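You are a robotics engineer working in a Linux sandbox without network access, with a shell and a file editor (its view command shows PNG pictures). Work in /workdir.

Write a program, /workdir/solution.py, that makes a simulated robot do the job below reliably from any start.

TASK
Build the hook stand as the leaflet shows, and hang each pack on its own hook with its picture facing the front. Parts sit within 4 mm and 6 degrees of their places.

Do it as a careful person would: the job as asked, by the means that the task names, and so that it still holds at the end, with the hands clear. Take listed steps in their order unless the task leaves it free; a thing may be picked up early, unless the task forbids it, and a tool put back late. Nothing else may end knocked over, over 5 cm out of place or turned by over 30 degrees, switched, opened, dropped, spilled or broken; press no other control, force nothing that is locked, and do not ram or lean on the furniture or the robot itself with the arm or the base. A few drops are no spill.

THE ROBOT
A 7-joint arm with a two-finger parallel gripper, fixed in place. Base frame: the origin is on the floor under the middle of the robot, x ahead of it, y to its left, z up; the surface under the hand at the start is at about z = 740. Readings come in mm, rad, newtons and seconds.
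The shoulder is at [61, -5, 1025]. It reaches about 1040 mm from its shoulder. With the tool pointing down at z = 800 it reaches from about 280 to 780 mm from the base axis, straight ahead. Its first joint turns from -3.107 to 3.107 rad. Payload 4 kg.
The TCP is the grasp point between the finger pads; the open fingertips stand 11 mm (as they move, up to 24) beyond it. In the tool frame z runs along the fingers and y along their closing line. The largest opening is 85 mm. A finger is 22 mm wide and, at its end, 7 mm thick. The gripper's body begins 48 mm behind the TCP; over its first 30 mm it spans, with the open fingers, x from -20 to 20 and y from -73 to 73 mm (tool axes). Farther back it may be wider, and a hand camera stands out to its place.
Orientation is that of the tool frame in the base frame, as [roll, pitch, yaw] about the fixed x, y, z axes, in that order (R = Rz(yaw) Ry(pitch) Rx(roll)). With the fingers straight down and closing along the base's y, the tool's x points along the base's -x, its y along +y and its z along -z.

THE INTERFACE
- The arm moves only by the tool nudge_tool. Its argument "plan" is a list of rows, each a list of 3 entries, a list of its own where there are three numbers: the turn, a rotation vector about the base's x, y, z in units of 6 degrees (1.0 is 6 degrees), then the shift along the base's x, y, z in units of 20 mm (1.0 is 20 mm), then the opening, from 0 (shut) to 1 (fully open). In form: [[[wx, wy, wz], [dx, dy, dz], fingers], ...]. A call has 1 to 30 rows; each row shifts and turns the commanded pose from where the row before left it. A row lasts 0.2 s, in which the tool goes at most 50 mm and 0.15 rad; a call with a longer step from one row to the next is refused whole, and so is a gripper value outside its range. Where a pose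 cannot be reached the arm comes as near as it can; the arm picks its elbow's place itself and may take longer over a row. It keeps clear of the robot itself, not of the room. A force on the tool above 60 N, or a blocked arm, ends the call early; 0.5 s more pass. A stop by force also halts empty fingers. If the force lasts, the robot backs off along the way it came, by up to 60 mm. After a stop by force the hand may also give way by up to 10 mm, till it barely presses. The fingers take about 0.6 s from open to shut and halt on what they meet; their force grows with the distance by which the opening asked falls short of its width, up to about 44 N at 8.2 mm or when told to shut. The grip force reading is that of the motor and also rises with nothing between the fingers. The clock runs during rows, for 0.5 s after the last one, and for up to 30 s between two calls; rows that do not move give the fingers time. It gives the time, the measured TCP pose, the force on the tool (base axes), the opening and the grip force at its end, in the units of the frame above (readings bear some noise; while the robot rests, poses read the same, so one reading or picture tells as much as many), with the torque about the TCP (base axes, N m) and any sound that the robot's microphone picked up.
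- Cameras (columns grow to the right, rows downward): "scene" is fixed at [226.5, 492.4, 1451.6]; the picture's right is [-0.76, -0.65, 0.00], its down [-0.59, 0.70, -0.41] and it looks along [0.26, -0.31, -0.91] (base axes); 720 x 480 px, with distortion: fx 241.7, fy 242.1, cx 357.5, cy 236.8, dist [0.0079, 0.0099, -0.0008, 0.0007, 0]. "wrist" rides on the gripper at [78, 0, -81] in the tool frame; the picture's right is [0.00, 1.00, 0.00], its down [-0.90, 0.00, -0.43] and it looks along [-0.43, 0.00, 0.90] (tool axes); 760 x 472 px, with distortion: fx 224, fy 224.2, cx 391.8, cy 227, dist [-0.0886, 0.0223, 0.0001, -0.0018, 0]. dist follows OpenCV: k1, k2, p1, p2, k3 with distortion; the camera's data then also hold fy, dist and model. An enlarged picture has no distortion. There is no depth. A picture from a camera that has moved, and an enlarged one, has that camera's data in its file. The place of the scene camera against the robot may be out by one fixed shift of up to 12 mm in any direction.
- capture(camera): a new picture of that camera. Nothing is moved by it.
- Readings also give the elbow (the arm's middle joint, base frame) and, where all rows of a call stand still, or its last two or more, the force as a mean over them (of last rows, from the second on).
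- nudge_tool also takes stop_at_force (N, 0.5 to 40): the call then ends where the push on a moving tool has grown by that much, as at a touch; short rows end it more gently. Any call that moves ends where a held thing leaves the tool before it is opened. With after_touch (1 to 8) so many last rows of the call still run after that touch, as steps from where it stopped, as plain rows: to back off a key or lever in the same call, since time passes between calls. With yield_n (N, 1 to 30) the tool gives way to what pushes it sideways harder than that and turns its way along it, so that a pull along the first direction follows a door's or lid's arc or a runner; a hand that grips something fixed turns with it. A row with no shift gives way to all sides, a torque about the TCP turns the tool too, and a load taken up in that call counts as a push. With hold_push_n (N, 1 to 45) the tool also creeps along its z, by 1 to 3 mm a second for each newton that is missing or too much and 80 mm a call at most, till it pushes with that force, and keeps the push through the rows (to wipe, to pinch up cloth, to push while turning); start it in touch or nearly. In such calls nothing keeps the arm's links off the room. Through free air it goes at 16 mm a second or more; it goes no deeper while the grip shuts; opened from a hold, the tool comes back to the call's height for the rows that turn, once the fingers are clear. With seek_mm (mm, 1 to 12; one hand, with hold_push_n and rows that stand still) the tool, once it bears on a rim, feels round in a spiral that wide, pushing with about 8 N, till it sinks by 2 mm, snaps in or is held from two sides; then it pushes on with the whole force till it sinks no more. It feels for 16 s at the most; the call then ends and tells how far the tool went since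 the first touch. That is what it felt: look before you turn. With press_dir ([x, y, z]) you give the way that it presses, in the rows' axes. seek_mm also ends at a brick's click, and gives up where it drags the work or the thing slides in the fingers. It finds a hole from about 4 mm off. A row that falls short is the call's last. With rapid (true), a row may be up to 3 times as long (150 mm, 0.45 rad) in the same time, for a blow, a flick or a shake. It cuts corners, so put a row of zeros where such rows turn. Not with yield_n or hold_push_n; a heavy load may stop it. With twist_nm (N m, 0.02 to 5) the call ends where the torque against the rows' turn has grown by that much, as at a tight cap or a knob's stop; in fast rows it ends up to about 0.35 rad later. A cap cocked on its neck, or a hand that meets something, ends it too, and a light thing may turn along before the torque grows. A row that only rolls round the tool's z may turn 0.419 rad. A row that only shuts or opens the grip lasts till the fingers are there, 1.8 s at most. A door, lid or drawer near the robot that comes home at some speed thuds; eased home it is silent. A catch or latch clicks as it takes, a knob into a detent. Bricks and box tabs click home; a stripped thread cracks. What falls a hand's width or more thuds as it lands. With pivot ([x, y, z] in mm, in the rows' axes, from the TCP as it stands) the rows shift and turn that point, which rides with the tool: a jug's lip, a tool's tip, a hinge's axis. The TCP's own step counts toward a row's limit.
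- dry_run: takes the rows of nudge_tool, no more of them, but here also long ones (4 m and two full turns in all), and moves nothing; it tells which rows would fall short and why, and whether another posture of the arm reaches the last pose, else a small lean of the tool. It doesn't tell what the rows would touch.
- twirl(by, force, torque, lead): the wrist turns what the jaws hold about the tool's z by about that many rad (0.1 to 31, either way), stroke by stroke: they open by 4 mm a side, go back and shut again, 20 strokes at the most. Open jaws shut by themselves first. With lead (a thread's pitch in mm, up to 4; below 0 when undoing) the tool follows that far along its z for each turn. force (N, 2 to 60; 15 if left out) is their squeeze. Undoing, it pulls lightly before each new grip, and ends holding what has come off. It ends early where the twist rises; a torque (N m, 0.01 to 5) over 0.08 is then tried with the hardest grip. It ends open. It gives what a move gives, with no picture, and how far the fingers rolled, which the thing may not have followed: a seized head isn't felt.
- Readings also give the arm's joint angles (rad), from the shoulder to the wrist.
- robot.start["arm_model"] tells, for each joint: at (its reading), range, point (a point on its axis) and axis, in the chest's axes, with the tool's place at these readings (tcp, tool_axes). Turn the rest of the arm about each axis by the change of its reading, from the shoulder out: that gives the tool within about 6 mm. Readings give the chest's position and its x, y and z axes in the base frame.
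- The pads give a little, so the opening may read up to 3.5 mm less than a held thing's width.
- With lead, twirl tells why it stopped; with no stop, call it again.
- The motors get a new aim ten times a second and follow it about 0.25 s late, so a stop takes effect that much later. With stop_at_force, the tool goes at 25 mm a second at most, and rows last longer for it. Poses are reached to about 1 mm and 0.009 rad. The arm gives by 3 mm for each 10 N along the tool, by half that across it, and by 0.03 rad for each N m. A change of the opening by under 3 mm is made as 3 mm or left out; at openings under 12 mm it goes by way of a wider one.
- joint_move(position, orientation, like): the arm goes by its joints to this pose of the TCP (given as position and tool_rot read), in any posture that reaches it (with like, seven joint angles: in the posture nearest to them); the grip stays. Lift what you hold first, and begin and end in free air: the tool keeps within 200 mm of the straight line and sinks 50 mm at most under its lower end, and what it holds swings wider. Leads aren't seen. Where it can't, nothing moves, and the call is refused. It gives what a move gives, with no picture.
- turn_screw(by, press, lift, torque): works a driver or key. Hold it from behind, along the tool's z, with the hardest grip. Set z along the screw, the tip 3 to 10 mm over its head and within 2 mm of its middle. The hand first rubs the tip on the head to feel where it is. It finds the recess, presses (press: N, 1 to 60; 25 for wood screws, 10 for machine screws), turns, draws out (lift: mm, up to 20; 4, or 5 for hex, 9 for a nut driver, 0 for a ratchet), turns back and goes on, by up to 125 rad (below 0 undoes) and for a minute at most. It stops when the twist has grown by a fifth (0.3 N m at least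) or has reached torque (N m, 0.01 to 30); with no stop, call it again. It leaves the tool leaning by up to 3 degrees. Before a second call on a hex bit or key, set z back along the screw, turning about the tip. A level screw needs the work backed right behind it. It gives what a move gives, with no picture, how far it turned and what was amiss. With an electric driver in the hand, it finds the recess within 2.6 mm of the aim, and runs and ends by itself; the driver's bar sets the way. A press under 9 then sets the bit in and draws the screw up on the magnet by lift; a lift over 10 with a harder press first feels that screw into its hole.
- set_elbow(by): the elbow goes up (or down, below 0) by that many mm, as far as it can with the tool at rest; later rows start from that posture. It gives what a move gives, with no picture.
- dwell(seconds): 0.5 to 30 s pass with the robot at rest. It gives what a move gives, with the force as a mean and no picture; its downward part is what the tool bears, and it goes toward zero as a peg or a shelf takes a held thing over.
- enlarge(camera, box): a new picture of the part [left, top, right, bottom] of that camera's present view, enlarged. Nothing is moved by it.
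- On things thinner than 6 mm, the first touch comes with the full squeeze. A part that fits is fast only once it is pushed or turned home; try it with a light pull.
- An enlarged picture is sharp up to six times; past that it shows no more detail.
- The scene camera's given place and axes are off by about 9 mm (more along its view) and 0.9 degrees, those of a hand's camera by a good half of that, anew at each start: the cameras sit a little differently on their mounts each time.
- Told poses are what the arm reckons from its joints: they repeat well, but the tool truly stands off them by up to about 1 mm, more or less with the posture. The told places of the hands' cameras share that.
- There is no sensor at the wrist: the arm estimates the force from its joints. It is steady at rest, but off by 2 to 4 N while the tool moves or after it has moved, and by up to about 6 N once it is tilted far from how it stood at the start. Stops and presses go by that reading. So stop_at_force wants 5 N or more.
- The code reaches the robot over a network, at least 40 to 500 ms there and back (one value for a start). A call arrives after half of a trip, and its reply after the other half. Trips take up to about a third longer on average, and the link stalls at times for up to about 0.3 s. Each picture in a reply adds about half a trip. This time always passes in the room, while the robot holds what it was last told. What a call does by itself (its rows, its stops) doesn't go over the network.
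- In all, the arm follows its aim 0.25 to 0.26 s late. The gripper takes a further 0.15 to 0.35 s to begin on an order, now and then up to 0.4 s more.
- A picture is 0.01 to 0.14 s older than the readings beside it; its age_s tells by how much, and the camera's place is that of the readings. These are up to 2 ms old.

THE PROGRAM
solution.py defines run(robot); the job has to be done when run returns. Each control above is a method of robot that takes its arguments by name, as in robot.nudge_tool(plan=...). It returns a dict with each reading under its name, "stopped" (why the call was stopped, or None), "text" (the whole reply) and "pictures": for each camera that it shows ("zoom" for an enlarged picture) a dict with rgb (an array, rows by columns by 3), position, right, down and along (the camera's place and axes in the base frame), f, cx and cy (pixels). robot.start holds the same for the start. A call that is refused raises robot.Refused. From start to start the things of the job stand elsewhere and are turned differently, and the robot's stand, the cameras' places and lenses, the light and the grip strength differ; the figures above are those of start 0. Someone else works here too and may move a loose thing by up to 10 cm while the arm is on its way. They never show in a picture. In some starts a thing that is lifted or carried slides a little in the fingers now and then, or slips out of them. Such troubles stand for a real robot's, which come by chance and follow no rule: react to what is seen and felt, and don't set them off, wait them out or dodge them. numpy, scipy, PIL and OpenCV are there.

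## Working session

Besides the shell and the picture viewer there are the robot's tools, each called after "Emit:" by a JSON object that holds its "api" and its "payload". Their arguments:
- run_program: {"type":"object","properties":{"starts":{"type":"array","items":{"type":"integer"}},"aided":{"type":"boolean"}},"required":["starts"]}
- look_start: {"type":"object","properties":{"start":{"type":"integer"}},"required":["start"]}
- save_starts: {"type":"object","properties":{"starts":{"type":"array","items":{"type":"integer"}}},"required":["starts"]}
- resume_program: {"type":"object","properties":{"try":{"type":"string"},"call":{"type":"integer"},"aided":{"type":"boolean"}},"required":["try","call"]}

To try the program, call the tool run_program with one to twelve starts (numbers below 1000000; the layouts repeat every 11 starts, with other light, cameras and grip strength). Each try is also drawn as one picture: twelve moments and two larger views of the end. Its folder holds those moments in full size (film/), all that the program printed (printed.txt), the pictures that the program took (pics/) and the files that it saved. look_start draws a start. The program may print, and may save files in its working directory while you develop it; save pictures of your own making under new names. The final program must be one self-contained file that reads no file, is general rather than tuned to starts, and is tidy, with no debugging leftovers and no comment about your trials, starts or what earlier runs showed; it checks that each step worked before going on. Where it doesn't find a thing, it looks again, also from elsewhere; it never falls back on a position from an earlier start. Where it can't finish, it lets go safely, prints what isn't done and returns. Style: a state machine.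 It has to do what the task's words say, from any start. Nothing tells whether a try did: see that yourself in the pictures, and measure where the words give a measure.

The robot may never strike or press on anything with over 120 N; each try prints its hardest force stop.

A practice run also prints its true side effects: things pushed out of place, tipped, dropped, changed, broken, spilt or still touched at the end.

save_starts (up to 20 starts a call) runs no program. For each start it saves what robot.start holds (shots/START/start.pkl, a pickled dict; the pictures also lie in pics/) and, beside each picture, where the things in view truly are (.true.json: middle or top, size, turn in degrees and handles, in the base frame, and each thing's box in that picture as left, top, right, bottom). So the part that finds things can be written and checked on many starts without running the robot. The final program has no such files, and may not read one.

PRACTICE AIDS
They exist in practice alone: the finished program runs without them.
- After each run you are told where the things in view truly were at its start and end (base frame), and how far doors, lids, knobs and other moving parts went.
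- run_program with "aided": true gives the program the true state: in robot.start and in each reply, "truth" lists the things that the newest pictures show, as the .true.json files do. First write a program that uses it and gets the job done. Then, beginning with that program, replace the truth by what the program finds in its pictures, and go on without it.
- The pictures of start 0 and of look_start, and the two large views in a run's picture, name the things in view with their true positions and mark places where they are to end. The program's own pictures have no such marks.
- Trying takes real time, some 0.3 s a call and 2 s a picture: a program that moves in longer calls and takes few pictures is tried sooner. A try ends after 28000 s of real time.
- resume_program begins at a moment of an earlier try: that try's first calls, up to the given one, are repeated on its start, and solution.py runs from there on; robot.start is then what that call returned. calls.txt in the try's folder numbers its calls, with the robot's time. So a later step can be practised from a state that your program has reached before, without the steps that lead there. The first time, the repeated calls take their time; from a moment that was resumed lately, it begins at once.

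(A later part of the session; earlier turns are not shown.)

View /workdir/v/a.jpg

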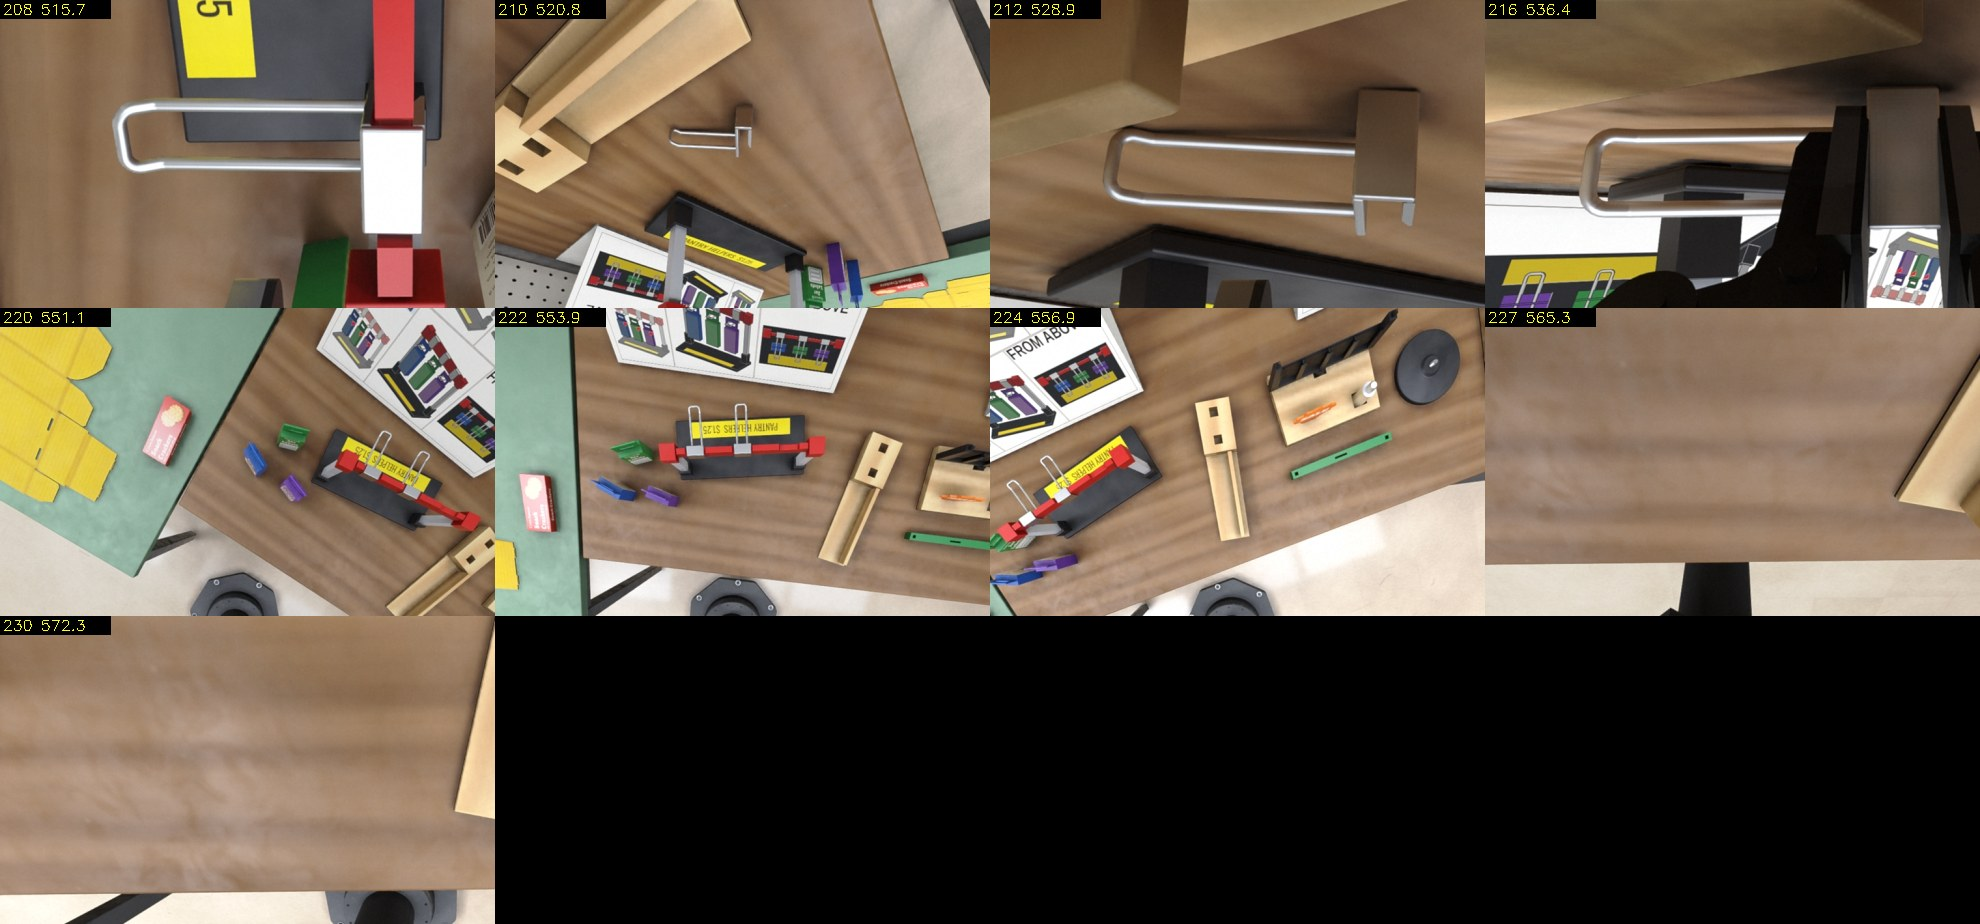

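```bash
cd /workdir; wc -l src/*.py; cat src/g_job.py
```

```text
   109 src/a_poses.py
   208 src/b_shapes.py
   120 src/c_arm.py
   366 src/d_vision.py
   137 src/d_wseek.py
   345 src/e_parts.py
   475 src/f_planner.py
   643 src/g_job.py
  2403 total


# --------------------------------------------------------------------- state machine

State = enum.Enum("State", """CALIBRATE FIND_FOOT SURVEY SEEK SET_FOOT CHOOSE PUSH APPROACH GRIP
                           CARRY INSERT SET_DOWN UNLOAD RELEASE VERIFY STRAIGHTEN REVIEW PARK
                           DONE""")
# How far things are sought from where they should be: shifts (mm) and turns (degrees).
ON_BENCH = [(8, 8, 0, 0, 0, 5), (30, 30, 0, 0, 0, 12)]
ON_STAND = [(6, 6, 0, 0, 0, 2), (30, 30, 0, 0, 0, 6)]
JUST_TAKEN = [(2, 1, 1, 0.5, 1, 0.5), (9, 1, 1, 0.5, 1, 0.5)]
IN_HAND = [(slide, 1, slide, 0.5, swing, 0.5)
           for slide, swing in ((2, 2), (7, 5), (22, 3), (14, 18), (5, 5))]
FAR_IN_HAND = [(35, 1, 35, 0.5, 60, 0.5), (5, 2, 5, 4, 5, 4)]
# Shifts of the way in, one for each attempt with the same hold.
DITHERS = [(0, 0, 0), (0, 0, 0), (1, 1, 2), (-1, -1, -2), (1, -1, -1), (-1, 1, 1)]
# Where the bench is looked at from: bearings from the foot's, radius and height.
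SURVEYS = [((26, 0, -28), 440, 1270), ((-14, 14, 40), 420, 1160), ((20, -10, -45), 520, 1200)]
CLEAR_SIGHTING = 0.63
FREE_AIR = 1130.0  # the height from which the arm may move by its joints
TRIES_PER_PART = 15
TROUBLES_IN_ALL = 30


def overview(direction, radius=440, height=1270):
    place = around(min(direction, LEFTMOST_HIGH), radius, height)
    return place @ turn(Y_AXIS, -10) @ HALF_TURN @ POINT_DOWN


def retreat(path, tool):
    """The poses of the path that the tool has passed, the latest first."""
    left = gap(tool, path[-1])[0]
    return [path[0], *(pose for pose in path[1:] if gap(pose, path[-1])[0] > left)][::-1]


class Job:
    """Each state is a method that does one step, checks it and names the next state."""

    def __init__(self, robot):
        self.robot = robot
        self.arm = Arm(robot)
        self.camera = Camera(robot, self.arm)
        self.bench = Bench()
        self.planner = Planner(self.bench)
        self.direction = 0.0  # the bearing round which the bench is surveyed
        self.view = None  # the latest map of the bench
        self.first_view, self.first_poses = None, {}
        self.keep_out = []  # where something unknown may lie
        self.part = self.plan = None  # what is being worked on, and how
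        self.load = None  # the held part, in the tool's frame
        self.misses = 0  # attempts that failed with the present hold
        self.troubles = 0
        self.straightened = False

    def run(self):
        state = State.CALIBRATE
        while state is not State.DONE:
            try:
                state = getattr(self, state.name.lower())()
            except (Trouble, self.robot.Refused, ValueError, cv2.error) as trouble:
                print(f"{state.name}: {trouble}")
                state = self.recover(state, trouble)
        undone = [part.name for part in self.bench.parts if not part.home]
        print("Not in place: " + ", ".join(undone) if undone else "The stand is complete.")

    def recover(self, state, trouble):
        self.troubles += 1
        self.keep_out = []
        self.bench.doubt()
        if self.part and not isinstance(trouble, Moved):
            self.part.tries += 1
            self.misses += 2
        if state is State.PARK:
            return State.DONE
        if self.troubles > TROUBLES_IN_ALL:
            return State.PARK
        if state in (State.FIND_FOOT, State.CALIBRATE):
            return state if self.troubles < 4 else State.PARK
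        return State.SURVEY

    # Moving.

    def obstacles(self):
        return self.bench.bodies(self.part if self.load else None) + self.keep_out

    def go(self, poses, **options):
        """Moves the tool and makes sure that a held part came along."""
        arrived = self.arm.move(poses, **options) if len(poses) else True
        if self.load:
            self.part.pose = self.arm.pose @ self.load.pose
            if not self.gripping():
                self.load = None
                self.part.lose()
                raise Trouble(f"the {self.part.name} has left the fingers")
        return arrived

    def gripping(self):
        grasp = self.plan.grasp
        return max(grasp.width - 5, grasp.ask + 0.6) < self.arm.width < grasp.width + 3

    def paths_to(self, target):
        return route(self.arm.aim, target, Cargo(self.arm.opening, self.load), self.obstacles())

    def travel(self, target, watch=False):
        """Goes up, across and down; with `watch` it looks at the bench before going down."""
        paths = self.paths_to(target)
        if not paths:
            raise Trouble("no free way")
        up, across, down = paths
        arrived = self.go(up[1:] + across[1:])
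        if self.arm.askew and self.arm.pose[2, 3] > FREE_AIR:
            self.arm.unwind(across[-1])
        if self.arm.askew:
            self.arm.raise_elbow()
        if not arrived:
            raise Trouble("stopped on the way")
        if watch:
            self.watch()
        if not self.go(down[1:], guard=15, settle=3):
            self.go(retreat(down, self.arm.pose))
            raise Trouble("stopped on the way down")

    # Looking.

    def measure(self, thing, frame, freedoms, picture, enough=1.0):
        """The best fit of the thing's outline; the farther off it is, the better it has to be."""
        best = thing
        for freedom in freedoms:
            found = locate(best, frame, freedom, [picture], self.bench.bodies(thing), rivals=6)
            if best is thing or found.merit > best.merit + 0.13 * min(found.distance_to(best), 8):
                best = found
            if best.rating > enough:
                break
        return best

    def measure_at_rest(self, thing, picture):
        if thing.holder:
            pivot = thing.pose @ shift(*thing.kind.pivot)
            return self.measure(thing, pivot, [thing.kind.play], picture)
        return self.measure(thing, shift(*thing.middle), ON_BENCH, picture)

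    def measure_in_hand(self, freedoms, margin=14, enough=1.0):
        pads = self.arm.pose @ shift(z=fingertip(self.plan.grasp.width) - 12)
        picture = self.camera.close_up(self.part.corners, margin)
        return self.measure(self.part, pads, freedoms, picture, enough)

    def measure_load(self, freedoms=IN_HAND):
        """Measures how the part sits in the fingers; returns how far it has slid."""
        part, found = self.part, self.measure_in_hand(freedoms)
        if found.rating < CLEAR_SIGHTING:
            found = self.measure_in_hand(FAR_IN_HAND, margin=50)
        if found.rating < CLEAR_SIGHTING:
            raise Trouble(f"cannot make out the {part.name} in the fingers")
        slid = found.distance_to(part)
        part.pose, self.load.pose = found.pose, inverse(self.arm.pose) @ found.pose
        return slid

    def has_arrived(self, place, enough):
        """Whether the part is at this place, going by the arm and by what can still be seen."""
        if np.linalg.norm(self.part.offset_from(place)) > 5:
            return False
        found = self.measure_in_hand(IN_HAND[:2], enough=enough)
        return found.rating > enough and found.distance_to(self.part) < 8

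    def measure_stand(self, support):
        """Measures where the stand is, by its foot or by a part of it."""
        foot, picture = self.bench.foot, self.camera.close_up(support.corners)
        found = self.measure(support, shift(*support.middle), ON_STAND, picture)
        if found.rating < CLEAR_SIGHTING:
            raise Moved(f"the {support.name} is not where it was")
        self.bench.move(foot, found.pose @ inverse(support.pose) @ foot.pose)

    def on_view(self, thing, picture):
        """Whether the picture shows enough of the thing to judge where it is."""
        length = sum(outline.weights.sum()
                     for outline in outlines(thing, [picture], self.bench.bodies(thing)))
        return length > 2.5 * thing.shape.radius and picture.inside(picture.project(thing.middle))

    def standing_free(self):
        """The things that stand by themselves and can be told from afar."""
        return [thing for thing in self.bench.things if thing.kind.patch and not thing.holder
                and not (self.load and thing is self.part)]

    def watch(self):
        """Makes sure that the things in view still stand where they did."""
        picture = self.camera.wide()
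        for thing in self.standing_free():
            if thing.pose is not None and self.on_view(thing, picture):
                found = self.measure(thing, shift(*thing.middle), ON_BENCH[:1], picture)
                if found.rating < 0.55 or gap(found.pose, thing.pose)[0] > 6:
                    raise Moved(f"the {thing.name} is not where it was")

    def find(self, thing):
        """Finds a thing in the latest map; True if it is there."""
        bench = self.bench
        if thing.pose is not None:
            found = locate(thing, shift(*thing.middle), ON_BENCH[0], self.view.pictures,
                           bench.bodies(thing))
            if found.rating > 0.62:
                if gap(found.pose, thing.pose)[0] > 4:
                    bench.move(thing, found.pose)
                return True
        others = [body for body in bench.bodies(thing) if not bench.holds(thing, body)]
        found = search(thing, self.view, others)
        if not found:
            return False
        if thing is bench.block and thing.pose is None:
            for part, seat in zip(bench.posts + bench.hooks, BLOCK_HOLES + BLOCK_RAIL):
                part.pose, part.holder = found.pose @ seat, thing
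            thing.pose = found.pose
        bench.move(thing, found.pose)
        thing.facing_known = thing.kind is not PACK_KIND
        return True

    def close_ups(self, thing, count=3):
        """Yields pictures of the thing, each from another side."""
        self.arm.opening = FULL_OPENING
        taken = []
        for tool, sight in viewpoints(thing, self.camera.place, self.arm.aim, self.obstacles(),
                                      self.part.searches):
            if all(sight @ other < 0.85 for other in taken) and self.paths_to(tool):
                self.travel(tool)
                yield self.camera.close_up(thing.corners, 25)
                taken.append(sight)
                if len(taken) == count:
                    return

    def read_facing(self, pack, picture):
        """Turns the pack's pose so that its picture is at the front; True if it was not."""
        front = faces_front(pack, picture, self.bench.bodies(pack), self.bench.white)
        pack.facing_known |= front is not None
        if front is False:
            pack.pose = pack.pose @ HALF_TURN
        return front is False

    def inspect_pack(self, pack):
        for picture in self.close_ups(pack):
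            found = self.measure_at_rest(pack, picture)
            if found.rating < CLEAR_SIGHTING:
                pack.lose()
                raise Trouble(f"the {pack.name} is not where it was")
            pack.pose = found.pose
            self.read_facing(pack, picture)
            if pack.facing_known:
                pack.searches = 0
                return
        pack.searches += 1
        raise Trouble(f"cannot tell which way the {pack.name} faces")

    def confirm(self, part, pictures, slack=1.0):
        """Looks at a part that was put somewhere, until it is seen to sit there well."""
        bench, seen = self.bench, False
        for picture in pictures:
            found = self.measure_at_rest(part, picture)
            if found.rating < CLEAR_SIGHTING:
                continue
            seen, part.pose = True, found.pose
            if not part.holder:
                return
            if not bench.sits_well(part, slack):
                self.measure_stand(bench.foot)
                part.pose = found.pose
            if part.kind is PACK_KIND:
                self.read_facing(part, picture)
            if bench.sits_well(part, slack):
                part.home, part.doubtful = True, False
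                if part.kind in (POST_KIND, BAR_KIND):
                    part.pose = bench.place(part.kind, part.slot)
                return
        part.home = False
        if not seen:
            part.lose()
        raise Trouble(f"the {part.name} is not as it was put")

    # Handling.

    def hover_over(self, thing, plan):
        """Brings the open hand near its grasp and measures the thing from there."""
        self.arm.opening = plan.take
        self.travel(thing.pose @ plan.grasp.pose @ shift(z=-BACK_OFF), watch=True)
        picture = self.camera.close_up(thing.corners, 20)
        found = self.measure_at_rest(thing, picture)
        if found.rating < CLEAR_SIGHTING or gap(found.pose, thing.pose)[0] > 10:
            if thing is self.part:
                thing.lose()
            raise Trouble(f"the {thing.name} is not where it was")
        self.bench.move(thing, found.pose)
        return picture

    def take(self, thing):
        """Shuts the fingers on the thing; where that fails, the hand draws back."""
        grasp = self.plan.grasp
        seat = thing.pose @ grasp.pose
        self.go([seat @ shift(z=-BACK_OFF)], step=15, settle=0)
        if self.go([seat], step=8, guard=10):
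            self.arm.set_opening(grasp.ask)
            if self.gripping():
                return
        self.let_go(self.plan.take)
        raise Trouble(f"could not take hold of the {thing.name}")

    def let_go(self, opening):
        self.arm.set_opening(opening)
        self.load = None
        self.go([self.arm.aim @ shift(z=-20), self.arm.aim @ shift(z=-BACK_OFF)], step=12, settle=3)

    def adopt(self, plan):
        """Takes up a plan; from now on the part is known by the twin that the plan uses."""
        self.plan = plan
        self.part.pose = self.part.pose @ plan.twin
        if self.load:
            self.load.pose = self.load.pose @ plan.twin
        return State.CARRY if self.load else State.APPROACH

    def way_in(self):
        return self.planner.way_in(self.part, self.plan.slot, self.plan.spot)

    # States.

    def calibrate(self):
        """Looks at the open fingers from a few places to learn how the camera sits on the hand."""
        start, pictures = min(bearing(self.arm.pose[:3, 3]), LEFTMOST_HIGH - 24), []
        self.arm.opening = FULL_OPENING
        rise = max(0, FREE_AIR - self.arm.aim[2, 3])
        self.go([within_reach(shift(z=rise) @ self.arm.aim, False)])
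        for offset in (0, -25, 25, -50):
            if self.arm.askew:
                self.arm.unwind(overview(start + offset))
        for offset in (0, 12, 24, -12):
            self.travel(overview(start + offset))
            pictures = pictures[-1:] + [self.camera.fingers()]
            pads = locate(Body(PADS, UPRIGHT), UPRIGHT, (16, 16, 16, 1.5, 1.5, 1.5), pictures, [],
                          rivals=6)
            if len(pictures) > 1 and pads.rating > 0.85:
                refine(pads, UPRIGHT, np.repeat([9, 0.03], 3), pictures, [], (0.5, 0.4, 0.3))
                self.camera.place = inverse(pads.pose) @ self.camera.place
                return State.FIND_FOOT
        raise Trouble("cannot make out the fingers")

    def find_foot(self):
        start = bearing(self.arm.pose[:3, 3])
        for direction in sorted(range(-130, 81, 30), key=lambda angle: abs(angle - start)):
            self.travel(overview(direction))
            picture = self.camera.wide()
            found = search(self.bench.foot, TopView([picture], white_of([picture])), [])
            if found:
                self.bench.foot.pose, self.direction = found.pose, bearing(found.middle)
                return State.SURVEY
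        raise Trouble("the foot is nowhere to be seen")

    def survey(self):
        """Finds the things that stand free, looking from further places while one is missing."""
        bench, pictures = self.bench, []
        self.arm.opening = self.arm.opening if self.load else FULL_OPENING
        missing = [thing for thing in self.standing_free()
                   if thing.pose is not None or not self.first_view]
        for offsets, radius, height in SURVEYS:
            for offset in offsets:
                self.travel(overview(self.direction + offset, radius, height))
                pictures.append(self.camera.wide())
            bench.white = white_of(pictures)
            self.view = TopView(pictures, bench.white)
            missing = [thing for thing in missing if not self.find(thing)]
            bench.leaflets = bench.leaflets or search_leaflets(self.view, bench.bodies())
            if not missing:
                break
        for thing in missing:
            if thing in bench.parts:
                thing.lose()
            elif thing.pose is None:
                raise Trouble(f"the {thing.name} is nowhere to be seen")
        if not self.first_view:
            self.first_view = self.view
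            self.first_poses = {part: part.pose for part in bench.parts}
        return State.CHOOSE

    def seek(self):
        """Looks closely for a lost part, at its place and wherever the bench has changed."""
        part, bench, best = self.part, self.bench, None
        changes = Changes(self.view, self.first_view, Body(part.shape, self.first_poses[part]))
        known = [other for other in bench.parts if other.pose is not None]
        places, half = bench.open_places(part), 0.8 * part.shape.radius + 8
        spots = [place.middle for place in places
                 if part.lost_at is not None and math.dist(place.middle, part.lost_at) < 60][:1]
        spots += itertools.islice(changes.spots(part.colour, known, part.shape.radius),
                                  4 + 2 * min(part.searches, 2))
        for spot in spots:
            self.keep_out = [Body(Shape([(-half, half) * 3], spacing=8), shift(*spot))]
            pictures = list(self.close_ups(self.keep_out[0]))
            found = pictures and identify(part, spot, pictures, bench.bodies(), changes, places)
            if found and (best is None or found.rating > best.rating):
                best = found
                if best.rating > 0.68:
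                    break
        self.keep_out = []
        if not best:
            part.tries, part.searches = part.tries + 2, part.searches + 1
            raise Trouble(f"the {part.name} is nowhere to be seen")
        part.pose, part.urgent, part.searches = best.pose, True, 0
        if not part.facing_known:
            self.inspect_pack(part)
        bench.settle(part)
        return State.CHOOSE

    def set_foot(self):
        """Draws the foot nearer by its sockets, since the stand would be out of reach."""
        foot, planner = self.bench.foot, self.planner
        self.part = None
        foot.tries += 1
        others, loose = self.bench.bodies(foot), [self.bench.bar, *self.bench.packs]
        goal = planner.foot_goal(others)
        if goal is None:
            return self.clear_way(planner.foot_goal(self.bench.bodies(foot, *loose)), others)
        self.first_view = None
        for _ in SOCKETS:
            self.plan = planner.drag(goal)
            if not self.plan:
                break
            self.hover_over(foot, self.plan)
            self.take(foot)
            self.go([self.plan.spot @ self.plan.grasp.pose], step=5, guard=25)
            self.bench.move(foot, laid_flat(self.arm.pose @ inverse(self.plan.grasp.pose)))
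            self.let_go(self.plan.leave)
            self.measure_stand(foot)
        return State.SURVEY

    def clear_way(self, goal, others):
        """Plans to set aside a part that keeps the foot from this goal."""
        for self.part in self.planner.in_the_way(goal, others) if goal is not None else ():
            plan = self.planner.set_down(self.part, self.view)
            if plan:
                return self.adopt(plan)
        return State.CHOOSE

    def choose(self):
        """Takes the next part in the leaflet's order and plans its move."""
        bench, planner = self.bench, self.planner
        if self.load:
            return self.replan()
        for self.part in bench.parts:
            if self.part.pose is None and self.part.tries < TRIES_PER_PART:
                return State.SEEK
        if bench.to_review():
            return State.REVIEW
        if (not any(part.holder is bench.foot for part in bench.parts) and bench.foot.tries < 3
                and not planner.reach_test()(bench.foot.pose, 6)):
            return State.SET_FOOT
        due = [part for part in bench.parts
               if not part.home and part.pose is not None and part.tries < TRIES_PER_PART]
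        # Packs go from the middle, while there is room beside that hook.
        due.sort(key=lambda part: (part.slot != 1, part.tries, radius_of(part.middle)))
        groups = [[part] for part in due if part.urgent]
        groups += [[part for part in due if part in step and bench.free_slots(part)]
                   for step in bench.steps]
        for group in groups:
            state = self.plan_for(group)
            if state:
                return state
        self.part = None
        return State.PARK if due or self.straightened else State.STRAIGHTEN

    def plan_for(self, group):
        """Plans the simplest move that gets one of the parts on; None where there is none."""
        planner, parts = self.planner, [part for part in group if not self.bench.borne_by(part)]
        for self.part in parts:
            if not self.part.facing_known:
                self.inspect_pack(self.part)
            plan = planner.fitting(self.part)
            if plan:
                return self.adopt(plan)
        for detour, self.part in itertools.product((planner.stopover, planner.set_down), parts):
            plan = detour(self.part, self.view)
            if plan:
                self.part.tries += 1
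                return self.adopt(plan)
        for self.part in parts:
            self.plan = not self.part.holder and planner.push(self.part, self.view)
            if self.plan:
                return State.PUSH
        for part in group:
            aside = planner.making_room(part, self.view)
            if aside:
                part.tries, part.urgent, self.part = part.tries + 1, True, aside[0]
                return self.adopt(aside[1])
        return None

    def replan(self):
        """Plans anew for the part as it now sits in the fingers."""
        part, planner = self.part, self.planner
        held = self.plan.grasp._replace(pose=inverse(self.load.pose))
        plan = ((self.misses < len(DITHERS) and planner.fitting(part, held))
                or planner.stopover(part, self.view, held)
                or planner.set_down(part, self.view, held))
        return self.adopt(plan) if plan else State.UNLOAD

    def push(self):
        """Pushes a part that cannot be taken out into the open, where it is sought anew."""
        start, end = self.plan
        self.part.tries += 1
        self.part.pushes.append((self.part.middle, self.plan))
        self.arm.opening = PUSH_OPENING
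        self.travel(start @ shift(z=-BACK_OFF), watch=True)
        if self.go([start], step=8, guard=8):
            self.go([end], step=4, guard=6)
            self.go([shift(*4 * unit(start[:3, 3] - end[:3, 3])) @ self.arm.aim], settle=0)
        self.let_go(PUSH_OPENING)
        self.part.lose()
        return State.SURVEY

    def approach(self):
        part = self.part
        picture = self.hover_over(part, self.plan)
        if part.kind is PACK_KIND and self.read_facing(part, picture):
            part.tries += 1
            return State.CHOOSE
        way_out, obstacles = self.bench.way_out(part), self.bench.bodies(part)
        if finger_room(part, way_out, self.plan.grasp, obstacles)[1] < 0.5:
            part.tries += 1
            return State.CHOOSE
        return State.GRIP

    def grip(self):
        """Takes the part, looks how it sits in the fingers, and lifts it clear."""
        part = self.part
        self.take(part)
        self.load, self.misses = Body(part.shape, inverse(self.plan.grasp.pose)), 0
        part.pose = self.arm.pose @ self.load.pose
        with contextlib.suppress(Trouble):  # the stand may be in the way; it is measured again
            self.measure_load(JUST_TAKEN)
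        way = [pose @ inverse(self.load.pose) for pose in self.bench.way_out(part)]
        if not self.go(way[-2::-1], step=8, guard=14):
            self.go(way[-1:], step=8, guard=14)
            self.let_go(self.plan.take)
            raise Trouble(f"the {part.name} does not come free")
        part.holder, part.home, part.urgent = None, False, False
        return State.CARRY

    def carry(self):
        self.travel(self.way_in()[0] @ inverse(self.load.pose), watch=True)
        return State.SET_DOWN if self.plan.slot is None else State.INSERT

    def insert(self):
        """Measures part and place, leads the part in gently and checks that it has arrived."""
        part, kind, bench = self.part, self.part.kind, self.bench
        slid = self.measure_load()
        if slid > 10:
            self.misses += 1
            return State.CHOOSE
        self.measure_stand(bench.bar if kind is HOOK_KIND else bench.foot)
        way, dither = self.way_in(), shift(*bench.foot.pose[:3, :3] @ DITHERS[self.misses])
        tools = [dither @ pose @ inverse(self.load.pose) for pose in way]
        self.go(tools[:1], step=10)
        self.go([tool for tool in tools[1:-1] for _ in range(3)]
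                + [shift(z=-kind.press) @ tools[-1]], step=6, guard=kind.guard, settle=3)
        # The stand hides much of the part now; a hold that has stood a first attempt is trusted.
        if self.has_arrived(way[-1], 0.45 if self.misses and slid < 3 else 0.56):
            return State.RELEASE
        print(f"INSERT: the {part.name} did not go in")
        part.tries += 1
        self.misses += 1
        back = [tool for tool in retreat(tools, self.arm.pose) for _ in range(2)]
        if not self.go(back, step=6, guard=10):
            return State.RELEASE  # it is wedged in its place, and settles once it is free
        return State.INSERT if self.misses < len(DITHERS) else State.CHOOSE

    def set_down(self):
        """Lowers the part onto the bench; where it cannot be made out, until it touches."""
        try:
            depth = 2
            if self.measure_load() > 10 and self.misses < 2 * len(DITHERS):
                self.misses += 1
                return State.CHOOSE
        except Trouble:
            depth = 15
        above, down = (pose @ inverse(self.load.pose) for pose in self.way_in())
        self.go([above], step=10, settle=0)
        self.go([shift(z=-depth) @ down], step=2.5, guard=6, settle=3)
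        return State.RELEASE

    def unload(self):
        """Puts down a part for which there is no plan; it is then sought as it has come to lie."""
        part = self.part
        tools = self.planner.drop_offs(part, self.view, Cargo(self.arm.opening, self.load))
        with contextlib.suppress(Trouble, StopIteration):
            self.travel(next(tool for tool in tools if self.paths_to(tool)))
        if self.load:
            self.arm.move([shift(z=TABLE_Z - part.lowest) @ self.arm.aim], step=2.5, guard=6)
            self.let_go(self.plan.grasp.width + 16)
        part.tries += 1
        part.lose()
        return State.SURVEY

    def release(self):
        part = self.part
        part.pose = self.way_in()[-1]
        if self.plan.slot is not None:
            part.slot, part.holder, self.straightened = self.plan.slot, self.bench.foot, False
        self.let_go(self.plan.leave)
        return State.VERIFY

    def verify(self):
        """Looks whether the part has stayed where it was put."""
        first = self.camera.close_up(self.part.corners, 20)
        self.confirm(self.part, itertools.chain([first], self.close_ups(self.part, 2)))
        return State.CHOOSE

    def straighten(self):
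        """Eases the bar back with a finger, for the packs draw the posts forward in their play."""
        bench = self.bench
        plan = all(part.home for part in bench.parts) and self.planner.straddle()
        if plan:
            self.arm.opening = plan.take
            self.travel(bench.place(BAR_KIND, 0) @ plan.grasp.pose @ shift(z=-BACK_OFF))
            self.measure_stand(bench.foot)
            seat = bench.place(BAR_KIND, 0) @ plan.grasp.pose
            touch, pushed = (shift(*bench.foot.pose[:3, 1] * (plan.take / 2 - 4 + y)) @ seat
                             for y in (-5, 5.5))
            self.go([seat @ shift(z=-BACK_OFF)], step=15, settle=0)
            if self.go([seat], step=8, guard=10):
                self.go([blend(seat, touch, 0.5), pushed], step=1.5, guard=8)
                self.go([touch], step=0.6, settle=0)
                self.go([seat], step=3, settle=0)
            self.let_go(plan.take)
        self.straightened = True
        bench.doubt()
        return State.CHOOSE

    def review(self):
        """Looks once more at a part that was in its place."""
        self.part = self.bench.to_review()[0]
        self.confirm(self.part, self.close_ups(self.part), slack=1.75)
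        return State.CHOOSE

    def park(self):
        """Puts down what is still held and takes the hand away."""
        if self.load:
            self.unload()
        self.travel(overview(bearing(self.arm.pose[:3, 3])))
        return State.DONE


def run(robot):
    Job(robot).run()
```

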